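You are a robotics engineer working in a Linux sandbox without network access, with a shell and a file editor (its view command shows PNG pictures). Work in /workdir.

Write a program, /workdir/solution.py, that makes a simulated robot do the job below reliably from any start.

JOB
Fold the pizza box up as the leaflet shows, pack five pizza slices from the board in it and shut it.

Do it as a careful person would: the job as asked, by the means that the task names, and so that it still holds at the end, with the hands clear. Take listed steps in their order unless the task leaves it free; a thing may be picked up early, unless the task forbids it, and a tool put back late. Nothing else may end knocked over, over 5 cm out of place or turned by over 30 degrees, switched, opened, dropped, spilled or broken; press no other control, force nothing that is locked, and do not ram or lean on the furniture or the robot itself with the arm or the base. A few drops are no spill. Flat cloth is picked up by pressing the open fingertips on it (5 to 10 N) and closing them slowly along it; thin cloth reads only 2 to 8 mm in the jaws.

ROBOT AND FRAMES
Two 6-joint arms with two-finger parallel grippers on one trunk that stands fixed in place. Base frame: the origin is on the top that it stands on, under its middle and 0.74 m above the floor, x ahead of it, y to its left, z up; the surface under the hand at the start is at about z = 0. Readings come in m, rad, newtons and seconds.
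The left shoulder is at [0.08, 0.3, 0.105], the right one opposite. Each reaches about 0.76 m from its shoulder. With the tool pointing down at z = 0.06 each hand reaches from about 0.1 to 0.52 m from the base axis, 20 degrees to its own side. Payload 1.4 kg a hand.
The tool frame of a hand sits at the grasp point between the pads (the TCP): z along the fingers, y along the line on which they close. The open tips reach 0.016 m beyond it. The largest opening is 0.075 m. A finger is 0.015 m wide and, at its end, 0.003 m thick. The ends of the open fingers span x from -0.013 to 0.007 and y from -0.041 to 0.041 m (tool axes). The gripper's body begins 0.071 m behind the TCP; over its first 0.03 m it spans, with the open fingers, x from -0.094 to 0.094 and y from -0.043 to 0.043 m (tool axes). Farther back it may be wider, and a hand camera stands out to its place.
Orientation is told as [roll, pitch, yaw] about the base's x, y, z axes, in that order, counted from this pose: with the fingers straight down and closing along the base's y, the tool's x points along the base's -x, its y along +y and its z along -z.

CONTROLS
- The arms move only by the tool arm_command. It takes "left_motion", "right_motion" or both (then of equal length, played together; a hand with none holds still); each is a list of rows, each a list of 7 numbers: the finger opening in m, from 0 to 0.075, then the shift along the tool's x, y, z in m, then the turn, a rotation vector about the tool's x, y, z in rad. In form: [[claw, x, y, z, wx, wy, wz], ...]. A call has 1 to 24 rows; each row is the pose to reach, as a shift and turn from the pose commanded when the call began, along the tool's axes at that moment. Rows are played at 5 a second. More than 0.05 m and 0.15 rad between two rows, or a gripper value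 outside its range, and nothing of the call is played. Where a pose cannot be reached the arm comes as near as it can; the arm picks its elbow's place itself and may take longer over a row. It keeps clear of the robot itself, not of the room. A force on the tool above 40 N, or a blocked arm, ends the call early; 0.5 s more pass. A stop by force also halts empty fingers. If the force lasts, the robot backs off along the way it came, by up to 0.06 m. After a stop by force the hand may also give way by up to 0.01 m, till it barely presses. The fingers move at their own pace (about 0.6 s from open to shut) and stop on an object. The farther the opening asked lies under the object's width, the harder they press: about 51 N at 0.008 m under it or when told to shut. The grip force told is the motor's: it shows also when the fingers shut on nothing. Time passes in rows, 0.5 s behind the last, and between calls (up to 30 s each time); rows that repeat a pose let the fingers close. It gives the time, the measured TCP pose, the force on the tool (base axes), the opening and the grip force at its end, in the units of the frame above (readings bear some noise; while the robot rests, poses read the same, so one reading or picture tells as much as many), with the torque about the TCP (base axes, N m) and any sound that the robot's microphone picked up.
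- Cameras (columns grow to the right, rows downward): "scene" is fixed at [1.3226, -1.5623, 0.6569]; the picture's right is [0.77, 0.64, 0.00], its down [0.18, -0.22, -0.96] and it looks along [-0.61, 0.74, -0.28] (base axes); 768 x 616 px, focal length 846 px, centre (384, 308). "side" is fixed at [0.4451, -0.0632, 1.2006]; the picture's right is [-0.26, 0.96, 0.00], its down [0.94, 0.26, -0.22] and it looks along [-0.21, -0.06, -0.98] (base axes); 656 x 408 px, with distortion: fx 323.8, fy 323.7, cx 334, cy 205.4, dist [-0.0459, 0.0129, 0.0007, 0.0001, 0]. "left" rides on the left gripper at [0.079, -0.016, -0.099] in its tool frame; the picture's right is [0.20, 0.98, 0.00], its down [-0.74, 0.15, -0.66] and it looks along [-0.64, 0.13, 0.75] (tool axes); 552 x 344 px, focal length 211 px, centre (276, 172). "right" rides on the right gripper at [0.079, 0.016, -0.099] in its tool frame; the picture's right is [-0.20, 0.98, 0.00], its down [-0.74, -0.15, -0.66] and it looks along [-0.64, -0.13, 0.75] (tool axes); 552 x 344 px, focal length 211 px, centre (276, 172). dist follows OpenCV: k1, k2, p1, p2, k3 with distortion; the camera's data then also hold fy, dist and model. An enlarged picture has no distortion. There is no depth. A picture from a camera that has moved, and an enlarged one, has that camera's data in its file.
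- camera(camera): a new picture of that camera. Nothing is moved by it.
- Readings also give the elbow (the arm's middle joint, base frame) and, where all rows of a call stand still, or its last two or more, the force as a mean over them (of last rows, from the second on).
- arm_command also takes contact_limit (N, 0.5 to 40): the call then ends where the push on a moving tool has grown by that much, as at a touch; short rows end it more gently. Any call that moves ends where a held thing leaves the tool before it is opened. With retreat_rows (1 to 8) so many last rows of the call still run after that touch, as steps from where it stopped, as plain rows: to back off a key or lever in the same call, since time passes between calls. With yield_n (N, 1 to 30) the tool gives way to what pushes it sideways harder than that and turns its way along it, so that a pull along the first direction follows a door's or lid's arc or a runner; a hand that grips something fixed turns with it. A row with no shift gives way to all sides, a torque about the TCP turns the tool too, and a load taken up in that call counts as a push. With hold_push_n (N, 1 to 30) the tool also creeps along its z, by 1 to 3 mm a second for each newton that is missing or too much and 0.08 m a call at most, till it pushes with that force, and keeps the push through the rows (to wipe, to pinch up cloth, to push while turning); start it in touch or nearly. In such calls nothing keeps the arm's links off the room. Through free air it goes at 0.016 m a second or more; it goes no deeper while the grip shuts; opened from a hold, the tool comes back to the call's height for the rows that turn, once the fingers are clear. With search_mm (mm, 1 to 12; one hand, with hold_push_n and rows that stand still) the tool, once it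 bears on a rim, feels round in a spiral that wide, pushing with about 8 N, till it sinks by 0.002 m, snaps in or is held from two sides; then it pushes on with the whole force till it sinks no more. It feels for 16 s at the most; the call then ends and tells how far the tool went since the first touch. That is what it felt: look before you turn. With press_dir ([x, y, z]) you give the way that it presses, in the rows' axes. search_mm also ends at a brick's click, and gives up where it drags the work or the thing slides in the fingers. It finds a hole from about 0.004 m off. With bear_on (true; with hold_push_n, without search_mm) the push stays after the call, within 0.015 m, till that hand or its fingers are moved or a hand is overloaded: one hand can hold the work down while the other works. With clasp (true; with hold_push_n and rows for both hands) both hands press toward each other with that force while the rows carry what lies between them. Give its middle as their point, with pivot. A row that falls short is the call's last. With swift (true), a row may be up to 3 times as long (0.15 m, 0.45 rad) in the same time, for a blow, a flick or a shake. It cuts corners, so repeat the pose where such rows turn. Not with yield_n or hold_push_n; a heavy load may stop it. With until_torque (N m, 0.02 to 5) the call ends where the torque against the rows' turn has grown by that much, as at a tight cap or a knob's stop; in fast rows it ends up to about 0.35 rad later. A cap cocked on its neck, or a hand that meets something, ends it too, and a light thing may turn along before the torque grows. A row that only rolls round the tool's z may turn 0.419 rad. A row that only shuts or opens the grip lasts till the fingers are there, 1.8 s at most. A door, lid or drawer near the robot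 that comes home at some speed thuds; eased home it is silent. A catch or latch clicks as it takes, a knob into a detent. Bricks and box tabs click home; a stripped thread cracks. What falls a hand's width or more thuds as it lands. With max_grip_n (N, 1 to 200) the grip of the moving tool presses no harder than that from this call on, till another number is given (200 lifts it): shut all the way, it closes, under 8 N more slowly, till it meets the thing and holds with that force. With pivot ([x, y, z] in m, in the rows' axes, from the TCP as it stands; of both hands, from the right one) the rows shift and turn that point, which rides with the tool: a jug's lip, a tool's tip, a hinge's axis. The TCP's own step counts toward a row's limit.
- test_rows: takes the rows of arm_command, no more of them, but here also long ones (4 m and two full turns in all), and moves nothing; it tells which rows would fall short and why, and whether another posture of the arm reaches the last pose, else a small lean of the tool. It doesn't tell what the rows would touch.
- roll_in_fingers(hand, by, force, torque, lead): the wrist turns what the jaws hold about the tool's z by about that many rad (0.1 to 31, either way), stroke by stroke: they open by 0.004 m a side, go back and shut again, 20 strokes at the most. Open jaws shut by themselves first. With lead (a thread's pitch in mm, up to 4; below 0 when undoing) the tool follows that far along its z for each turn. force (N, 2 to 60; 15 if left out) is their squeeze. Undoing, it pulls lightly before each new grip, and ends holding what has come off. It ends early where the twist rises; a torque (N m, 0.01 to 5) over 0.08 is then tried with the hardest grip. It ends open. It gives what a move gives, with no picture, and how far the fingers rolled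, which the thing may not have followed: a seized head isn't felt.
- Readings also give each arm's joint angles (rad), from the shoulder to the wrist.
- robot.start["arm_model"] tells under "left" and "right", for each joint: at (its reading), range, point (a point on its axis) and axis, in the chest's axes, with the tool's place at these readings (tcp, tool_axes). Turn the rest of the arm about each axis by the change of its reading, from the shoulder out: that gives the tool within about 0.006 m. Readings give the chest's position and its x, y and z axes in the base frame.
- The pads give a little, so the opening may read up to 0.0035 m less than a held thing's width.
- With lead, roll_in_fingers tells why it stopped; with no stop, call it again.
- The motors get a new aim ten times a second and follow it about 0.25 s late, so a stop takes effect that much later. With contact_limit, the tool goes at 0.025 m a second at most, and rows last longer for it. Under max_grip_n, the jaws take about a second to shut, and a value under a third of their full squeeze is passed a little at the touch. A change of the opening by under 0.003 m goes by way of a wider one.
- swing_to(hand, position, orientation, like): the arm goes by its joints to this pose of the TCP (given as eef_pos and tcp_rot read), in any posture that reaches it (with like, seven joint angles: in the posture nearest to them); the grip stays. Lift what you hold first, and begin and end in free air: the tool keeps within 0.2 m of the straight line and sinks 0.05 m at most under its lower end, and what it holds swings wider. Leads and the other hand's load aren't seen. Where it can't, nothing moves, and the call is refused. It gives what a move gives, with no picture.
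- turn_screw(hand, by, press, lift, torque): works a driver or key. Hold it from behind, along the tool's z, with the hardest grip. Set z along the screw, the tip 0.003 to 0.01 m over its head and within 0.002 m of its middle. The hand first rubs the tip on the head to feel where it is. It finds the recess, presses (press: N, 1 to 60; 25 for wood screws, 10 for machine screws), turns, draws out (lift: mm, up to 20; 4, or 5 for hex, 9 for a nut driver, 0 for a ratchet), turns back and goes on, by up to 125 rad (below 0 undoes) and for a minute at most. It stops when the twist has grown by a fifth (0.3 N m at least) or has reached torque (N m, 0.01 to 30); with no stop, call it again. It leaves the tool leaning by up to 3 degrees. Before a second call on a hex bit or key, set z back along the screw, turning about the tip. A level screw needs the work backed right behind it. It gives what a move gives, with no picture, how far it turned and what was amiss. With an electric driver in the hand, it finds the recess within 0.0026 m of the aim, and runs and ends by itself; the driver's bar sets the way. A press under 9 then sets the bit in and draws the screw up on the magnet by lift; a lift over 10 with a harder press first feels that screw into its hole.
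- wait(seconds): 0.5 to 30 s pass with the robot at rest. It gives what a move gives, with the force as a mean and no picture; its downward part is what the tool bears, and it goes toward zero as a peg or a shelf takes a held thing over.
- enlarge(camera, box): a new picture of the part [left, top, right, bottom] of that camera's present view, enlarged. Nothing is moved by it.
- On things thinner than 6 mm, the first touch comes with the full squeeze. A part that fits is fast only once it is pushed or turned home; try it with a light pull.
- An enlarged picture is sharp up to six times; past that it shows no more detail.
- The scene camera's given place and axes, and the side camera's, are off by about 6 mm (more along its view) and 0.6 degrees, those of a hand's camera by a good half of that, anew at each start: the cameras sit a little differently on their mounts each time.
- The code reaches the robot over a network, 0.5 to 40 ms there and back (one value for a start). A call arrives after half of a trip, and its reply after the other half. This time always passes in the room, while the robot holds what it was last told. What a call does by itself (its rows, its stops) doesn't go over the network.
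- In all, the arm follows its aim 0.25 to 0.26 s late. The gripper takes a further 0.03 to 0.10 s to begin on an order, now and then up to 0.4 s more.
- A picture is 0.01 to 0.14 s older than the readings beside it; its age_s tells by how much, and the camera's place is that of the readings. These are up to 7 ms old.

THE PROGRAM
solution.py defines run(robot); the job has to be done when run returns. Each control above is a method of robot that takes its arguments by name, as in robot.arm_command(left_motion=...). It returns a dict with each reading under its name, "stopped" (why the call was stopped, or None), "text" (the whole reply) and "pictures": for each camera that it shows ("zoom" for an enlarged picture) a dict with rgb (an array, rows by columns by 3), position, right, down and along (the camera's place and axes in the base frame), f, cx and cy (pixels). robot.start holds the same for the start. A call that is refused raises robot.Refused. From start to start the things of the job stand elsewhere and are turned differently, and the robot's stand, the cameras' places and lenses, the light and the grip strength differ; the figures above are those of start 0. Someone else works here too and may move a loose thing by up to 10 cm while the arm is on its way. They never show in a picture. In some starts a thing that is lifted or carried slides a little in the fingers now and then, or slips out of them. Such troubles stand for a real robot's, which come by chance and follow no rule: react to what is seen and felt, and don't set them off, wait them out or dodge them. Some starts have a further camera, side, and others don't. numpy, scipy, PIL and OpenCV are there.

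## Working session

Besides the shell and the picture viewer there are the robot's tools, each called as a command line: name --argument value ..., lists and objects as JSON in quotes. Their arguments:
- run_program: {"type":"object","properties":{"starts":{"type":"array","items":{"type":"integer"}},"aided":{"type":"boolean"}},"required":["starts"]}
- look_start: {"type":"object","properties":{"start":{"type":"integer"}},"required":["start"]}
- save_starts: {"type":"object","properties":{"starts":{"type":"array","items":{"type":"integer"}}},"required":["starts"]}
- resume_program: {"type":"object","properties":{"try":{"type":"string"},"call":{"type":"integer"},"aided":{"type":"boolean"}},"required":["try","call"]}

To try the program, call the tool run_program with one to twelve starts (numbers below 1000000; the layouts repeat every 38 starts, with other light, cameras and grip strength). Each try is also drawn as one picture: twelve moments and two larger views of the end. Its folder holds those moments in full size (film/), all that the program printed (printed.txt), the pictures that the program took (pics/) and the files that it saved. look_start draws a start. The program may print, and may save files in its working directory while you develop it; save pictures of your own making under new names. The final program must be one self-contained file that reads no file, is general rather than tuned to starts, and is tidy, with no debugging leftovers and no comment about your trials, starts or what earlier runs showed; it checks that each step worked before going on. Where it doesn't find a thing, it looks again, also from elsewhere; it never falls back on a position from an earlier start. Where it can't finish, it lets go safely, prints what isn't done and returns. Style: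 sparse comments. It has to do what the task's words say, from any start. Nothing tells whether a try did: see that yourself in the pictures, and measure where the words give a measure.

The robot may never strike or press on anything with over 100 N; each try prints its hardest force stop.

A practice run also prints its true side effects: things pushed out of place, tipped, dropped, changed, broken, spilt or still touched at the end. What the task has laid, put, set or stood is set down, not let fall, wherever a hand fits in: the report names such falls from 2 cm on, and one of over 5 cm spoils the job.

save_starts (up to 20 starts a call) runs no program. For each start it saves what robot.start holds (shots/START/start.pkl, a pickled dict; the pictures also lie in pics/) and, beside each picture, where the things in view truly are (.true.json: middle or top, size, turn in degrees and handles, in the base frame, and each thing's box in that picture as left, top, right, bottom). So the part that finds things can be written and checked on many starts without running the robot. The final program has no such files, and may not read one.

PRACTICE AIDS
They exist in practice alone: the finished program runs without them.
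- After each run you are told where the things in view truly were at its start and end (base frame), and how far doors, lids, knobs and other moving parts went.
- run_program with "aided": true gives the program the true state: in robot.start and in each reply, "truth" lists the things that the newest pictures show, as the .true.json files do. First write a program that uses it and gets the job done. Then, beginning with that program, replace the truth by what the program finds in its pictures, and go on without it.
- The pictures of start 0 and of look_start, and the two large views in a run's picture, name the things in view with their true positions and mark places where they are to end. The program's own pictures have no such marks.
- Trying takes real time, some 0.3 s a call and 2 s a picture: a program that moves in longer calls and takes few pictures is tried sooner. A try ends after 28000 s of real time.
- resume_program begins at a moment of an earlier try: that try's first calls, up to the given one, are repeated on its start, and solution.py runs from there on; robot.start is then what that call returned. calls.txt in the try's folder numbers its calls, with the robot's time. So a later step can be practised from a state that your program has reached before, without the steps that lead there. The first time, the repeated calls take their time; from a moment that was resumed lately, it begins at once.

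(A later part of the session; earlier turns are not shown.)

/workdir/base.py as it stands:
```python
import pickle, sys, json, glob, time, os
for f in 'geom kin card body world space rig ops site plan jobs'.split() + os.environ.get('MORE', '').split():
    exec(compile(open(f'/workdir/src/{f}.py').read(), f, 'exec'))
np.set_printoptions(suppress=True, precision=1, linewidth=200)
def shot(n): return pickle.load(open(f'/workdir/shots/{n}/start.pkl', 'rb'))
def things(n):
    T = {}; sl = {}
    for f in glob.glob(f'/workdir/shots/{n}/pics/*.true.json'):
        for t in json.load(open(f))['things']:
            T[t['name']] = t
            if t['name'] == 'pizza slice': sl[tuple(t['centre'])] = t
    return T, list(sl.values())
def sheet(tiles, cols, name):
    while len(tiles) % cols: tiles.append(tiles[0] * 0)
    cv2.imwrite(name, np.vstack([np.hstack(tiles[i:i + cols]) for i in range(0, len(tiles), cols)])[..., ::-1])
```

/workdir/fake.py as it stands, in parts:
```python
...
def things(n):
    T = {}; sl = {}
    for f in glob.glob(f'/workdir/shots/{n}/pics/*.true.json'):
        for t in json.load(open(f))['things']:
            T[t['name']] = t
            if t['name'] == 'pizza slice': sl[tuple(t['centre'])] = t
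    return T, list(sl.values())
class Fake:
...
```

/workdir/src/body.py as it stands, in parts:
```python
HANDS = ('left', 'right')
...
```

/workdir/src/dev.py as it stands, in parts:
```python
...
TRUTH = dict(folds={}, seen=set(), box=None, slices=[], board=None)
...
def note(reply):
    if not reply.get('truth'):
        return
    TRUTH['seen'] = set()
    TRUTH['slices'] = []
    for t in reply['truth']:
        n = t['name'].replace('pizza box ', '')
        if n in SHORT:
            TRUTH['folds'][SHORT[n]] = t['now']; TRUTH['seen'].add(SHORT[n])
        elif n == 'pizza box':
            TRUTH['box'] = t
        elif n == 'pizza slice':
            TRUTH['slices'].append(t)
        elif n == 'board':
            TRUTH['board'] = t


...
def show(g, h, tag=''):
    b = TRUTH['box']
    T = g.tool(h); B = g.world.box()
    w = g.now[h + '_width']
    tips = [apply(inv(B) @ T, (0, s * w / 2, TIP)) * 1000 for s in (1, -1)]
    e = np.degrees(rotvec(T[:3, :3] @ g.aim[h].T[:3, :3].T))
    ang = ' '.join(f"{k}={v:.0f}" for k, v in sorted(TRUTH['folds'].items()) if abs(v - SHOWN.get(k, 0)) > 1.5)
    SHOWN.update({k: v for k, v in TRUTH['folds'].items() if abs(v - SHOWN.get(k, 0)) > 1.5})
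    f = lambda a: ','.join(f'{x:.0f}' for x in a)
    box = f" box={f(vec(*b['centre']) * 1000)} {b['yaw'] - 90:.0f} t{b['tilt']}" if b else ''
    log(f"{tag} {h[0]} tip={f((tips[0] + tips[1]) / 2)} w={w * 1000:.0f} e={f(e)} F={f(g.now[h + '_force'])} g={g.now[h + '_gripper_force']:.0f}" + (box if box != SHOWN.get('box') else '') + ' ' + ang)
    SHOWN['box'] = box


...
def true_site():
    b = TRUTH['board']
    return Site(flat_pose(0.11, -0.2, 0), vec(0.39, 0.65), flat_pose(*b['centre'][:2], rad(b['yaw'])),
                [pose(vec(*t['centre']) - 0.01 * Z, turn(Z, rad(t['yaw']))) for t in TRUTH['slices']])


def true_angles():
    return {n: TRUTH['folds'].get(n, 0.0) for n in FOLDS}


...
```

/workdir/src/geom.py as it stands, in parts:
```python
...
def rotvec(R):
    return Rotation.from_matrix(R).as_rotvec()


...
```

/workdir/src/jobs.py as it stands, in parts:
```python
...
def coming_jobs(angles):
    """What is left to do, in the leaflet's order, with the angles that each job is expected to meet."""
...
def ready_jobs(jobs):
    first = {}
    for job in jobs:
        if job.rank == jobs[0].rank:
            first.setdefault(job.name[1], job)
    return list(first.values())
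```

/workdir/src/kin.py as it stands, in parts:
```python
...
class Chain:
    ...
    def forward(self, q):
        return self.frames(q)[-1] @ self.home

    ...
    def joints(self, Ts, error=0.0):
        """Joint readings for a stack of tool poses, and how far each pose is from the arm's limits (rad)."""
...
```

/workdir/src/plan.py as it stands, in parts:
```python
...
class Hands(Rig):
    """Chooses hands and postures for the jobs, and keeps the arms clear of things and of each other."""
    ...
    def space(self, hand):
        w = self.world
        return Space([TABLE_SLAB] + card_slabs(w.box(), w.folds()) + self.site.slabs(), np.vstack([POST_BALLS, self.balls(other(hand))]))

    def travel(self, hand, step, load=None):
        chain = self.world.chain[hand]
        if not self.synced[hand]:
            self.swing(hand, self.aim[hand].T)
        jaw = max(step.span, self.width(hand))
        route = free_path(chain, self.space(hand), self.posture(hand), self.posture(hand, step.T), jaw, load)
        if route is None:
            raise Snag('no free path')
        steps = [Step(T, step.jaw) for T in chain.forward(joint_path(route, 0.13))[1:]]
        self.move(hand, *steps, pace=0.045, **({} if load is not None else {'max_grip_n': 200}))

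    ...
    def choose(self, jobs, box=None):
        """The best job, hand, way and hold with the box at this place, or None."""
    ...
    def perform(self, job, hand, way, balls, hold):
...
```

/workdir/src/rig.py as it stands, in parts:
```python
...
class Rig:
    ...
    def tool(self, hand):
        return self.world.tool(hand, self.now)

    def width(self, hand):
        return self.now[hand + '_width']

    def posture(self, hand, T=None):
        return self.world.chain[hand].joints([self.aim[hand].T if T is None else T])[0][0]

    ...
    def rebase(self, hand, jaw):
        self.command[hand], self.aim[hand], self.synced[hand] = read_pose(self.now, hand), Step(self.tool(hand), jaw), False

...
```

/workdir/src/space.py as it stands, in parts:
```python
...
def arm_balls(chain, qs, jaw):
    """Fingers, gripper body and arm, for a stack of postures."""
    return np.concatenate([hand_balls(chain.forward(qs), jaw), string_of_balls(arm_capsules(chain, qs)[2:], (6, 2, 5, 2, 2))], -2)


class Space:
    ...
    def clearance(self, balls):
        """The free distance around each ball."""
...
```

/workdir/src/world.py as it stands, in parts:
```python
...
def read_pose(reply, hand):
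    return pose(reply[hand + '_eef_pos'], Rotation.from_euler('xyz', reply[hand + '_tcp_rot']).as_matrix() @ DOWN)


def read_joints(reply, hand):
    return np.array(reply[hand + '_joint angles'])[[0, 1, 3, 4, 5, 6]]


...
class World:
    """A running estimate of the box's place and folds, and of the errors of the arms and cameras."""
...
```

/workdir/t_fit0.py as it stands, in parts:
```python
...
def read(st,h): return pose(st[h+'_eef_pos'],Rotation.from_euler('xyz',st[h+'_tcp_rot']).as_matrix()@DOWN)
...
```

```bash
cd /workdir; sed -n "/'pry', 'wing-/,\$p" runs/031_start1/log.txt | grep -v "TEXT\|fit" | cut -c1-130 | head -60; echo; sed -n "/'lock'/,/'pry', 'flap/p" runs/031_start39/log.txt | grep -v TEXT | cut -c1-150;  sed -n "/'lock'/,/'pry', 'flap/p" runs/031_start115/log.txt | grep -v TEXT | cut -c1-150; ls runs/031_start39/pics | grep -E "^2[0-2].*zoom.png"
```

```text
# ('pry', 'wing-') right cost 0.0 call 273 t=463 cpu 0.1
  r tip=-192,-139,1 w=75 e=0,0,0 F=-2,0,9 g=0 
  r tip=-193,-137,-1 w=56 e=1,-0,-0 F=-1,-0,17 g=10 box=282,-186,2 -258 t0 
  r tip=-187,-106,0 w=23 e=1,5,0 F=2,-0,15 g=0 box=277,-186,2 -258 t0 wing-=14
  r tip=-196,-164,65 w=75 e=1,-4,1 F=-2,-0,-1 g=0 
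# ('lever', 'wing-') right cost 0.0 call 282 t=478 cpu 0.1
  r tip=-191,-128,1 w=75 e=0,0,0 F=-1,1,8 g=0 
  r tip=-191,-127,-0 w=70 e=1,1,-0 F=2,1,20 g=7 
   stopped: stopped in row 10 (right hand): the force on the tool passed its limit at 49 N (the readings are from after th
SNAG stopped in row 10 (right hand): the force on the tool passed its limit at 49 N (the readings are from after the stop); the co
# ('lever', 'wing-') right cost 0.0 call 292 t=489 cpu 0.1
  r tip=-192,-129,1 w=75 e=0,0,0 F=2,1,10 g=0 box=280,-187,2 -258 t0 
  r tip=-193,-127,-0 w=70 e=1,1,0 F=1,0,20 g=7 wing-=16
  r tip=-188,-89,-7 w=0 e=1,6,-0 F=1,-1,16 g=0 box=281,-186,2 -258 t0 wing-=27
  r tip=-196,-164,63 w=75 e=1,-4,1 F=-3,-0,-0 g=0 box=285,-187,2 -258 t0 
# ('lever', 'wing-') right cost 0.0 call 302 t=503 cpu 0.1
  r tip=-192,-129,1 w=75 e=0,0,0 F=-2,1,9 g=0 
  r tip=-192,-125,-0 w=67 e=1,1,-0 F=-1,2,20 g=6 
   stopped: stopped in row 10 (right hand): the force on the tool passed its limit at 48 N (the readings are from after th
SNAG stopped in row 10 (right hand): the force on the tool passed its limit at 48 N (the readings are from after the stop); the co
# ('overfold', 'wing-') right cost 0.0 call 312 t=514 cpu 0.1
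  r tip=-213,-138,10 w=47 e=1,0,1 F=-0,-0,1 g=0 box=274,-184,2 -261 t0 wing-=46
  r tip=-217,-122,16 w=2 e=-1,0,-0 F=4,0,0 g=28 box=275,-187,2 -260 t0 wing-=89
  r tip=-217,-108,8 w=2 e=-0,1,-0 F=-1,0,1 g=55 box=271,-188,2 -260 t0 wing-=145
  r tip=-215,-135,52 w=30 e=1,-1,0 F=-0,0,-1 g=0 box=293,-188,2 -259 t0 wing-=87
  hold r tip=0,-123,31 w=2 e=0,1,0 F=-2,-1,-0 g=34 box=288,-188,2 -259 t0 side-=89
# drag right [ 335.6 -284.1  -68.7] cpu 2.4
# ('pry', 'wing+') right cost 0.0 call 336 t=576 cpu 0.1
  r tip=-193,140,0 w=75 e=0,0,0 F=1,-1,13 g=0 box=337,-295,2 -72 t0 side-=75
  r tip=-193,138,-1 w=55 e=-0,-1,0 F=-2,-2,16 g=10 box=338,-294,2 -72 t0 
  r tip=-190,105,0 w=20 e=-3,4,-0 F=2,1,16 g=0 box=333,-296,2 -72 t0 wing+=6
  r tip=-196,166,65 w=75 e=1,-4,-1 F=-2,-1,0 g=0 box=334,-295,2 -72 t0 
# ('pry', 'wing+') right cost 0.0 call 346 t=593 cpu 0.1
  r tip=-192,140,0 w=75 e=0,0,0 F=-1,-1,9 g=0 
  r tip=-194,137,-1 w=52 e=-0,-0,0 F=-1,-2,15 g=13 box=335,-295,2 -72 t0 
  r tip=-191,113,6 w=38 e=-2,2,-0 F=6,3,14 g=3 box=324,-301,2 -71 t0 wing+=60
  r tip=-196,165,64 w=75 e=1,-4,-1 F=-2,-1,-1 g=0 box=323,-302,2 -71 t0 wing+=30
# ('lever', 'wing+') right cost 0.0 call 355 t=605 cpu 0.1
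  r tip=-192,129,0 w=75 e=0,0,0 F=3,1,11 g=0 
  r tip=-193,125,-0 w=64 e=-1,0,-0 F=2,-1,19 g=7 wing+=32
   stopped: stopped in row 10 (right hand): the force on the tool passed its limit at 52 N (the readings are from after th
SNAG stopped in row 10 (right hand): the force on the tool passed its limit at 52 N (the readings are from after the stop); the co
real 1147 sim 613 cpu 48

# ('lock', 'front') left cost 0.0 call 199 t=324 cpu 0.5
  hold r tip=-44,-65,2 w=0 e=0,0,0 F=1,0,16 g=42 
  l tip=121,38,16 w=74 e=0,0,0 F=-2,3,17 g=0 
  l tip=10,38,99 w=75 e=-10,-3,-3 F=0,4,-1 g=0 box=262,-175,2 -259 t0 front=6
  l tip=29,38,80 w=50 e=-7,-2,-3 F=1,-3,1 g=0 
  l tip=54,39,15 w=15 e=-4,1,-1 F=-1,4,-1 g=0 
  l tip=74,35,16 w=0 e=-1,0,-0 F=0,2,-0 g=43 
  l tip=68,35,61 w=30 e=-1,0,-0 F=1,-0,-1 g=0 
   fit 0.68 err [2.8 4.6] 0.7
# ('lock', 'front') left cost 0.0 call 222 t=356 cpu 0.8
SNAG no free path
   fit 0.77 err [2.3 4.5] 0.6
# ('pry', 'flap') right cost 0.0 call 229 t=372 cpu 0.2
# ('lock', 'front') left cost 0.0 call 189 t=309 cpu 0.6
  hold r tip=-47,5,2 w=0 e=0,0,0 F=-2,-2,13 g=43 
  l tip=125,38,20 w=74 e=0,0,0 F=-5,7,18 g=0 
   stopped: stopped in row 6 (left hand): the force on the tool passed its limit at 42 N (the readings are from after the 
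SNAG stopped in row 6 (left hand): the force on the tool passed its limit at 42 N (the readings are from after the stop); the commanded pose is now th
   fit 0.41 err [4.5 6.9] 0.8
# ('lock', 'front') left cost 0.0 call 204 t=330 cpu 0.4
  hold r tip=-47,5,1 w=0 e=-0,0,0 F=-1,-1,16 g=42 box=270,-171,2 -263 t0 
  l tip=124,38,20 w=74 e=0,0,0 F=-2,6,19 g=0 
   stopped: stopped in row 6 (left hand): the force on the tool passed its limit at 45 N (the readings are from after the 
SNAG stopped in row 6 (left hand): the force on the tool passed its limit at 45 N (the readings are from after the stop); the commanded pose is now th
   fit 0.42 err [4.3 6.3] 0.9
# ('pry', 'flap') right cost 0.0 call 221 t=346 cpu 0.2
206_zoom.png
215_zoom.png
225_zoom.png
```

```bash
cd /workdir; cat > rec.py <<'E'
import sys,pickle,cv2,numpy as np
def load(run): return pickle.load(open(f'/workdir/runs/{run}/rec.pkl','rb'))
if __name__=='__main__':
    r=load(sys.argv[1]); a,b=int(sys.argv[2]),int(sys.argv[3]); cam=sys.argv[4] if len(sys.argv)>4 else 'scene'
    cols=int(sys.argv[5]) if len(sys.argv)>5 else 3
    W=1440//cols
    t=[]
    for v in r['views']:
        if a<=v['call']<=b and (cam=='all' or v['camera']==cam or (cam=='hand' and v['camera'] in('left','right'))):
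            im=cv2.resize(v['rgb'],(W,int(W*0.75)),interpolation=cv2.INTER_AREA).copy(); cv2.putText(im,f"{v['call']} {v['job']}",(4,16),0,0.5,(255,255,0),1); t.append(im)
    while len(t)%cols: t.append(t[0]*0)
    cv2.imwrite('/workdir/pics/m.png',np.vstack([np.hstack(t[i:i+cols]) for i in range(0,len(t),cols)])[...,::-1])
E
python3 rec.py 031_start39 198 219 scene
```

```text
(no output)
```

View /workdir/pics/m.png

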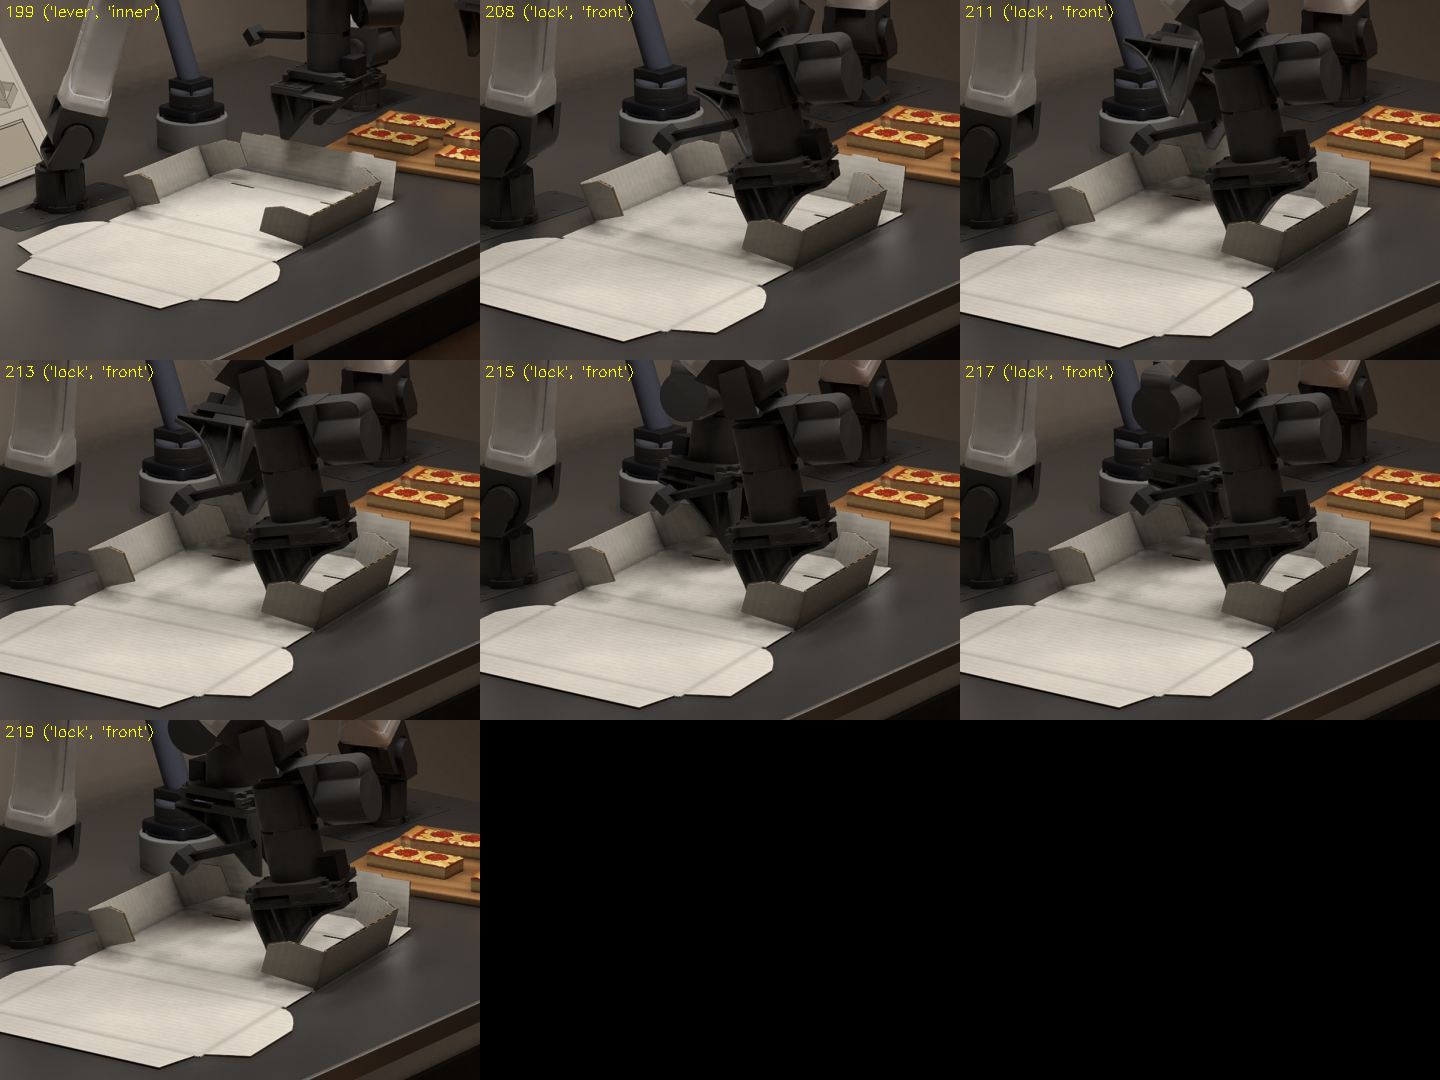

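```bash
cd /workdir; cat > t_stop.py <<'E'
exec(open('base.py').read())
import rec
for run in ('031_start1','031_start39','031_start115'):
    r=rec.load(run); w=World(r['start'])
    R=r['record']
    for i,c in enumerate(R):
        a=c['args']; rep=c['reply']
        if a.get('max_grip_n') in (8,10,12,14):
            h='left' if 'left_motion' in a else 'right'
            T0=read_pose(R[i-1]['reply'],h); T=read_pose(rep,h)
            fo={t['name'].replace('pizza box ',''):t.get('now') for t in rep.get('truth',[])}
            f0={t['name'].replace('pizza box ',''):t.get('now') for t in R[i-1]['reply'].get('truth',[])}
            ch=[(k,round(f0[k]),round(v)) for k,v in fo.items() if v is not None and k in f0 and f0[k] is not None and abs(v-f0[k])>3]
            print(run[4:],i,'grip',a['max_grip_n'],'STOP' if rep['stopped'] else '    ','w',round(R[i-1]['reply'][h+'_width']*1e3),round(rep[h+'_width']*1e3),'g',round(rep[h+'_gripper_force']),'rot',np.degrees(rotvec(T[:3,:3]@T0[:3,:3].T)).round(),'F',np.round(rep[h+'_force']),'q',np.round(read_joints(rep,h),1),ch[:2])
E
python3 t_stop.py | cut -c1-210
```

```text
start1 26 grip 12      w 62 38 g 0 rot [48.  1. -4.] F [-2.  4. 16.] q [0.6 0.2 2.3 0.2 1.  0.8] [('right side', 0, 13)]
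start1 33 grip 8      w 63 44 g 8 rot [47.  0. -3.] F [-3.  3. 19.] q [0.6 0.2 2.3 0.2 0.9 0.8] [('right side', 15, 57)]
start1 40 grip 8      w 67 34 g 0 rot [47.  1. -3.] F [-1.  2. 18.] q [0.5 0.2 2.3 0.2 0.9 0.7] [('right side', 29, 111)]
start1 54 grip 12      w 62 28 g 0 rot [-48.  -3.   2.] F [-1. -4. 13.] q [0.6 0.5 1.9 1.3 2.3 0.8] []
start1 61 grip 12      w 64 50 g 3 rot [-51.  -3.   4.] F [-1. -7. 14.] q [0.6 0.5 1.9 1.4 2.3 0.8] [('left side', 3, 63)]
start1 69 grip 8      w 63 38 g 0 rot [-48.  -3.   4.] F [-1.  4. 22.] q [0.6 0.5 1.8 1.4 2.3 0.8] [('left side', 32, 108)]
start1 133 grip 14      w 61 50 g 4 rot [49.  7. -4.] F [-2.  8. 19.] q [0.6 0.1 2.4 0.3 0.9 0.6] [('inner wall', 0, 12), ('wall top', 1, 39)]
start1 140 grip 10      w 67 52 g 6 rot [47.  7. -3.] F [-3.  8. 14.] q [0.5 0.1 2.4 0.3 0.9 0.6] [('inner wall', 1, 12), ('wall top', 16, 62)]
start1 148 grip 10      w 66 19 g 0 rot [45.  6. -3.] F [ 2.  0. 17.] q [0.5 0.1 2.4 0.4 0.9 0.5] [('inner wall', 1, 12), ('wall top', 29, 116)]
start1 155 grip 10      w 32 10 g 15 rot [49.  8. -4.] F [-1.  1. 22.] q [0.4 0.1 2.4 0.4 0.8 0.5] [('wall top', 76, 149), ('right front ear', 75, 90)]
start1 182 grip 12      w 56 1 g 0 rot [-45. -11.   3.] F [-0. -1. 12.] q [-0.   0.2  2.2  0.5  2.3 -0.3] [('lid flap', 0, 4)]
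start1 189 grip 12      w 54 37 g 15 rot [-49. -12.   3.] F [ 0. -8. 17.] q [-0.   0.2  2.2  0.4  2.4 -0.4] [('lid flap', 4, 54)]
start1 199 grip 8      w 61 22 g 0 rot [-48. -12.   4.] F [ 0.  1. 23.] q [ 0.1  0.3  2.2  0.5  2.4 -0.2] [('lid flap', 32, 130)]
start1 216 grip 12      w 56 23 g 0 rot [ 11. -45.  -2.] F [ 2. -0. 15.] q [-0.1  0.   2.6 -0.1  1.4 -1.8] [('left lid wing', 1, 14)]
start1 223 grip 8 STOP w 70 49 g 0 rot [ 10. -44.  -1.] F [-4.  1.  7.] q [-0.1 -0.   2.6 -0.1  1.4 -1.8] []
start1 231 grip 8      w 70 0 g 0 rot [ 11. -42.  -3.] F [ 1. -1. 16.] q [-0.1 -0.   2.6 -0.1  1.3 -1.8] [('left lid wing', 16, 27)]
start1 238 grip 8 STOP w 67 40 g 0 rot [ 11. -43.  -0.] F [-3.  1.  4.] q [-0.1  0.   2.5 -0.   1.4 -1.8] [('left lid wing', 28, 48)]
start1 266 grip 12      w 55 20 g 0 rot [ 14. -44.   0.] F [ 2.  1. 16.] q [ 0.6  0.1  2.5 -0.1  1.8  1.8] [('right lid wing', 0, 6)]
start1 273 grip 12      w 52 38 g 3 rot [ 15. -46.   0.] F [ 6.  3. 14.] q [ 0.6  0.1  2.5 -0.2  1.8  1.8] [('right lid wing', 6, 60)]
start1 280 grip 8 STOP w 64 35 g 5 rot [ 15. -43.  -1.] F [ 0. -1.  4.] q [ 0.6 -0.   2.6 -0.1  1.8  1.8] [('right lid wing', 32, 61)]
start39 26 grip 12      w 60 32 g 0 rot [48.  1. -4.] F [-2.  1. 13.] q [0.6 0.2 2.3 0.2 1.  0.8] [('right side', 1, 8)]
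start39 33 grip 8      w 65 34 g 0 rot [46.  1. -4.] F [-1. -1. 22.] q [0.6 0.2 2.3 0.2 1.  0.8] [('right side', 8, 15)]
start39 40 grip 8      w 65 45 g 9 rot [48.  1. -3.] F [-1.  7. 16.] q [0.6 0.2 2.3 0.2 0.9 0.8] [('right side', 15, 59)]
start39 47 grip 8      w 64 13 g 6 rot [47.  1. -3.] F [-1.  3. 18.] q [0.5 0.2 2.3 0.2 0.9 0.7] [('right side', 36, 137), ('right back ear', 0, -3)]
start39 54 grip 12      w 62 35 g 0 rot [-49.  -3.   3.] F [-3. -4. 13.] q [0.6 0.4 1.9 1.3 2.3 0.8] [('left side', 0, 7)]
start39 61 grip 12      w 64 47 g 2 rot [-51.  -3.   4.] F [ 2. -5. 16.] q [0.6 0.4 2.  1.3 2.3 0.8] [('left side', 7, 63)]
start39 68 grip 8      w 59 19 g 0 rot [-47.  -3.   3.] F [ 1. -0. 21.] q [0.6 0.5 1.9 1.3 2.2 0.8] [('left side', 44, 133)]
start39 133 grip 14      w 62 47 g 0 rot [48.  7. -4.] F [-0.  4. 18.] q [0.6 0.1 2.4 0.2 0.9 0.7] [('wall top', 0, 14)]
start39 140 grip 10      w 66 49 g 5 rot [47.  6. -3.] F [-2.  8. 19.] q [0.6 0.1 2.4 0.2 0.9 0.7] [('inner wall', 0, 10), ('wall top', 15, 55)]
start39 147 grip 10      w 64 42 g 0 rot [46.  6. -3.] F [-2.  2. 23.] q [0.5 0.1 2.4 0.3 0.9 0.6] [('inner wall', 0, 12), ('wall top', 27, 89)]
start39 154 grip 10      w 58 13 g 0 rot [47.  6. -4.] F [ 0. -2. 23.] q [0.5 0.1 2.5 0.3 0.9 0.6] [('inner wall', 3, 8), ('wall top', 49, 141)]
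start39 181 grip 12      w 53 22 g 0 rot [-47. -10.   3.] F [-1. -5. 14.] q [ 0.   0.2  2.3  0.5  2.4 -0.3] []
start39 188 grip 12      w 53 0 g 2 rot [-45. -11.   2.] F [-1. -3.  9.] q [ 0.   0.2  2.3  0.5  2.3 -0.2] []
start39 195 grip 12      w 52 20 g 0 rot [-48. -11.   3.] F [ 0. -2. 12.] q [ 0.   0.2  2.3  0.5  2.4 -0.2] []
start39 202 grip 12      w 53 21 g 0 rot [-47. -10.   3.] F [ 1. -6. 13.] q [ 0.   0.2  2.2  0.6  2.4 -0.2] []
start39 212 grip 8      w 63 5 g 0 rot [-45. -10.   3.] F [-1. -5. 10.] q [ 0.1  0.2  2.3  0.6  2.4 -0.2] []
start39 219 grip 8      w 67 30 g 0 rot [-47. -10.   4.] F [-0. -0. 25.] q [ 0.1  0.2  2.2  0.6  2.4 -0.2] []
start39 226 grip 8      w 64 22 g 0 rot [-47. -10.   4.] F [-0. -4. 18.] q [ 0.1  0.2  2.2  0.6  2.4 -0.2] []
start39 233 grip 8 STOP w 68 0 g 0 rot [-45. -10.   3.] F [-2.  2.  4.] q [ 0.1  0.2  2.2  0.6  2.4 -0.2] []
start39 257 grip 12      w 55 0 g 43 rot [ 11. -43.  -2.] F [ 3. -1. 14.] q [-0.1 -0.   2.7 -0.1  1.4 -1.7] [('left lid wing', 0, 9)]
start39 264 grip 8      w 66 35 g 0 rot [ 10. -44.  -1.] F [-4. -0. 23.] q [-0.1 -0.1  2.7 -0.2  1.4 -1.7] [('left lid wing', 11, 15)]
start39 271 grip 8      w 68 47 g 7 rot [ 10. -46.  -1.] F [ 5.  0. 14.] q [-0.1 -0.1  2.7 -0.2  1.4 -1.7] [('left lid wing', 16, 84)]
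start39 278 grip 8 STOP w 56 29 g 2 rot [  8. -40.  -0.] F [-1.  0.  6.] q [-0.1 -0.1  2.5  0.1  1.4 -1.8] [('left lid wing', 52, 102)]
start39 304 grip 12      w 55 24 g 0 rot [ 24. -39.  -0.] F [ 2.  2. 16.] q [ 0.5 -0.2  2.7 -0.1  1.6 -1.6] [('right lid wing', 1, 5)]
start39 311 grip 12      w 53 37 g 6 rot [ 25. -41.  -0.] F [ 6.  2. 14.] q [ 0.5 -0.2  2.7 -0.2  1.6 -1.6] [('right lid wing', 6, 56)]
start39 318 grip 8      w 65 29 g 0 rot [ 27. -39.  -3.] F [-4. -1. 24.] q [ 0.1 -0.1  2.8 -0.2  1.2  1.2] [('right lid wing', 30, 120)]
start115 26 grip 12      w 63 43 g 0 rot [49.  1. -3.] F [-2.  6. 16.] q [0.6 0.2 2.3 0.2 1.  0.8] [('right side', 1, 27)]
start115 33 grip 8      w 67 46 g 8 rot [48.  1. -3.] F [-2.  3. 21.] q [0.5 0.2 2.3 0.2 0.9 0.7] [('right side', 28, 93)]
start115 40 grip 8      w 55 16 g 6 rot [48.  1. -3.] F [-1.  3. 21.] q [0.5 0.2 2.4 0.2 0.9 0.7] [('right side', 56, 138), ('right back ear', 0, -6)]
start115 47 grip 12      w 62 35 g 0 rot [-48.  -3.   3.] F [-2. -4. 16.] q [0.6 0.4 1.9 1.3 2.3 0.8] [('left side', 0, 6)]
start115 54 grip 12      w 61 49 g 3 rot [-51.  -3.   4.] F [-2. -8. 16.] q [0.6 0.4 1.9 1.3 2.3 0.8] [('left side', 6, 64)]
start115 61 grip 8      w 64 27 g 0 rot [-47.  -3.   3.] F [-2. -2. 20.] q [0.6 0.5 1.9 1.4 2.2 0.8] [('left side', 31, 121)]
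start115 125 grip 14      w 61 40 g 0 rot [47.  6. -4.] F [-0.  3. 17.] q [0.6 0.1 2.4 0.3 0.9 0.7] [('wall top', 1, 15)]
start115 132 grip 10      w 67 49 g 6 rot [48.  6. -2.] F [-5.  5. 21.] q [0.6 0.1 2.4 0.3 0.9 0.6] [('inner wall', 1, 10), ('wall top', 15, 57)]
start115 139 grip 10      w 66 43 g 0 rot [46.  7. -4.] F [-2.  3. 23.] q [0.5 0.1 2.4 0.3 0.9 0.6] [('inner wall', 2, 13), ('wall top', 29, 91)]
start115 146 grip 10      w 53 12 g 0 rot [47.  7. -4.] F [-1.  0. 25.] q [0.4 0.1 2.4 0.4 0.9 0.5] [('inner wall', 5, 9), ('wall top', 56, 143)]
start115 178 grip 12      w 53 20 g 0 rot [-48.  -7.   3.] F [ 0. -4. 13.] q [-0.   0.2  2.3  0.6  2.4 -0.2] []
start115 185 grip 12      w 53 24 g 0 rot [-48.  -7.   3.] F [ 0. -6. 14.] q [-0.   0.2  2.2  0.6  2.4 -0.2] [('lid flap', 0, 11)]
start115 192 grip 8      w 64 46 g 9 rot [-49.  -7.   4.] F [-1. -5. 20.] q [ 0.   0.2  2.2  0.6  2.4 -0.1] [('lid flap', 12, 83)]
start115 199 grip 8      w 57 18 g 0 rot [-48.  -7.   4.] F [ 0. -2. 22.] q [ 0.1  0.2  2.3  0.6  2.4 -0.1] [('lid flap', 42, 136)]
start115 206 grip 12      w 54 22 g 0 rot [  7. -45.  -1.] F [ 4. -1. 12.] q [-0.1 -0.1  2.7 -0.1  1.4 -1.7] []
start115 213 grip 12      w 55 29 g 0 rot [  7. -46.  -1.] F [-0. -1. 17.] q [-0.1 -0.1  2.7 -0.2  1.4 -1.7] [('left lid wing', 0, 16)]
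start115 220 grip 8      w 63 31 g 0 rot [  7. -45.  -1.] F [ 5. -1. 15.] q [-0.1 -0.1  2.7 -0.2  1.4 -1.7] []
start115 227 grip 8      w 63 32 g 0 rot [  7. -45.  -1.] F [ 6. -2. 13.] q [-0.1 -0.1  2.7 -0.2  1.4 -1.7] []
start115 234 grip 8      w 67 47 g 7 rot [  7. -46.  -1.] F [ 5.  0. 17.] q [-0.1 -0.1  2.7 -0.2  1.4 -1.7] [('left lid wing', 20, 84)]
start115 241 grip 8 STOP w 58 17 g 1 rot [  6. -46.  -0.] F [-1.  1.  2.] q [-0.1 -0.1  2.7 -0.1  1.4 -1.7] [('left lid wing', 47, 131)]
start115 272 grip 12      w 55 27 g 0 rot [ 15. -45.   0.] F [ 4.  1. 16.] q [ 0.6  0.1  2.5 -0.2  1.8  1.8] [('right lid wing', 1, 28)]
start115 279 grip 8      w 62 34 g 0 rot [ 15. -45.  -0.] F [ 1.  0. 21.] q [ 0.6  0.   2.6 -0.2  1.8  1.8] [('right lid wing', 29, 114)]
```

```bash
cd /workdir; cat > t_path.py <<'E'
import sys
exec(open('fake.py').read().split("if __name__")[0])
import rec
run,call=sys.argv[1],int(sys.argv[2])
r=rec.load(run)
v=[v for v in r['views'] if v['call']<=call][-1]
T,sl=things(1)
TRUTH.update(v['truth']); TRUTH.update(board=T['board'],slices=sl)
f=Fake(1); f.start=dict(r['start']); f.start.update(v['reply']); f.T={h:read_pose(f.start,h) for h in HANDS}; f.w={h:f.start[h+'_width'] for h in HANDS}
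g=Hands(f); w=g.world; w.x=v['x']; g.site=true_site()
for h in HANDS: g.rebase(h,g.width(h)); print(h,g.tool(h)[:3,3]*1e3,g.posture(h))
jobs=coming_jobs(true_angles()); c=g.choose(ready_jobs(jobs)); print(c[0].name,c[1],c[2].cost)
_fp=free_path
def free_path(chain,space,qa,qb,jaw,load=None):
    out=_fp(chain,space,qa,qb,jaw,load)
    if out is None:
        for q in (qa,qb):
            cl=space.clearance(arm_balls(chain,q[None],jaw))[0]
            print('fail q',q.round(2).tolist(),'jaw',jaw,'clear',cl.min()*1e3,cl.argmin(),'room',chain.joints([chain.forward(q)])[1]*10)
        print(chain.range.T.round(2).tolist())
    return out
g.perform(*c)
E
python3 t_path.py 031_start77 156 2>&1 | tail -12;  python3 t_path.py 031_start39 222 2>&1 | tail -12
```

```text
('turn', 'ear+') left 1.8333333333333333
  hold r tip=-45,-0,3 w=0 e=0,-0,0 F=0,0,0 g=0 box=248,-152,2 -264 t0 ear-=65 heel+=76 heel-=76 side+=74 side-=76
fail q [0.7, 0.49, 1.17, 1.48, 1.57, 0.0] jaw 0.044 clear 65.0 52 room [0.6]
fail q [1.49, 0.51, 1.37, 1.26, 1.66, 0.05] jaw 0.044 clear 20.28958204686663 15 room [2.7]
[[-2.58, -1.54, 0.03, -1.54, 0.03, -2.06], [3.02, 2.06, 3.05, 1.54, 3.11, 2.06]]
Traceback (most recent call last):
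  File "/workdir/t_path.py", line 22, in <module>
    g.perform(*c)
    ~~~~~~~~~^^^^
  File "<string>", line 188, in perform
  File "<string>", line 85, in travel
Snag: no free path
fail q [0.7, 0.49, 1.17, 1.48, 1.57, 0.0] jaw 0.0297 clear 64.89999999999999 52 room [0.6]
[[-2.58, -1.54, 0.03, -1.54, 0.03, -2.06], [3.02, 2.06, 3.05, 1.54, 3.11, 2.06]]
Traceback (most recent call last):
  File "/workdir/t_path.py", line 22, in <module>
    g.perform(*c)
    ~~~~~~~~~^^^^
  File "<string>", line 184, in perform
  File "<string>", line 172, in _taken
  File "<string>", line 172, in take_hold
  File "<string>", line 167, in make_room
  File "<string>", line 85, in travel
Snag: no free path
```

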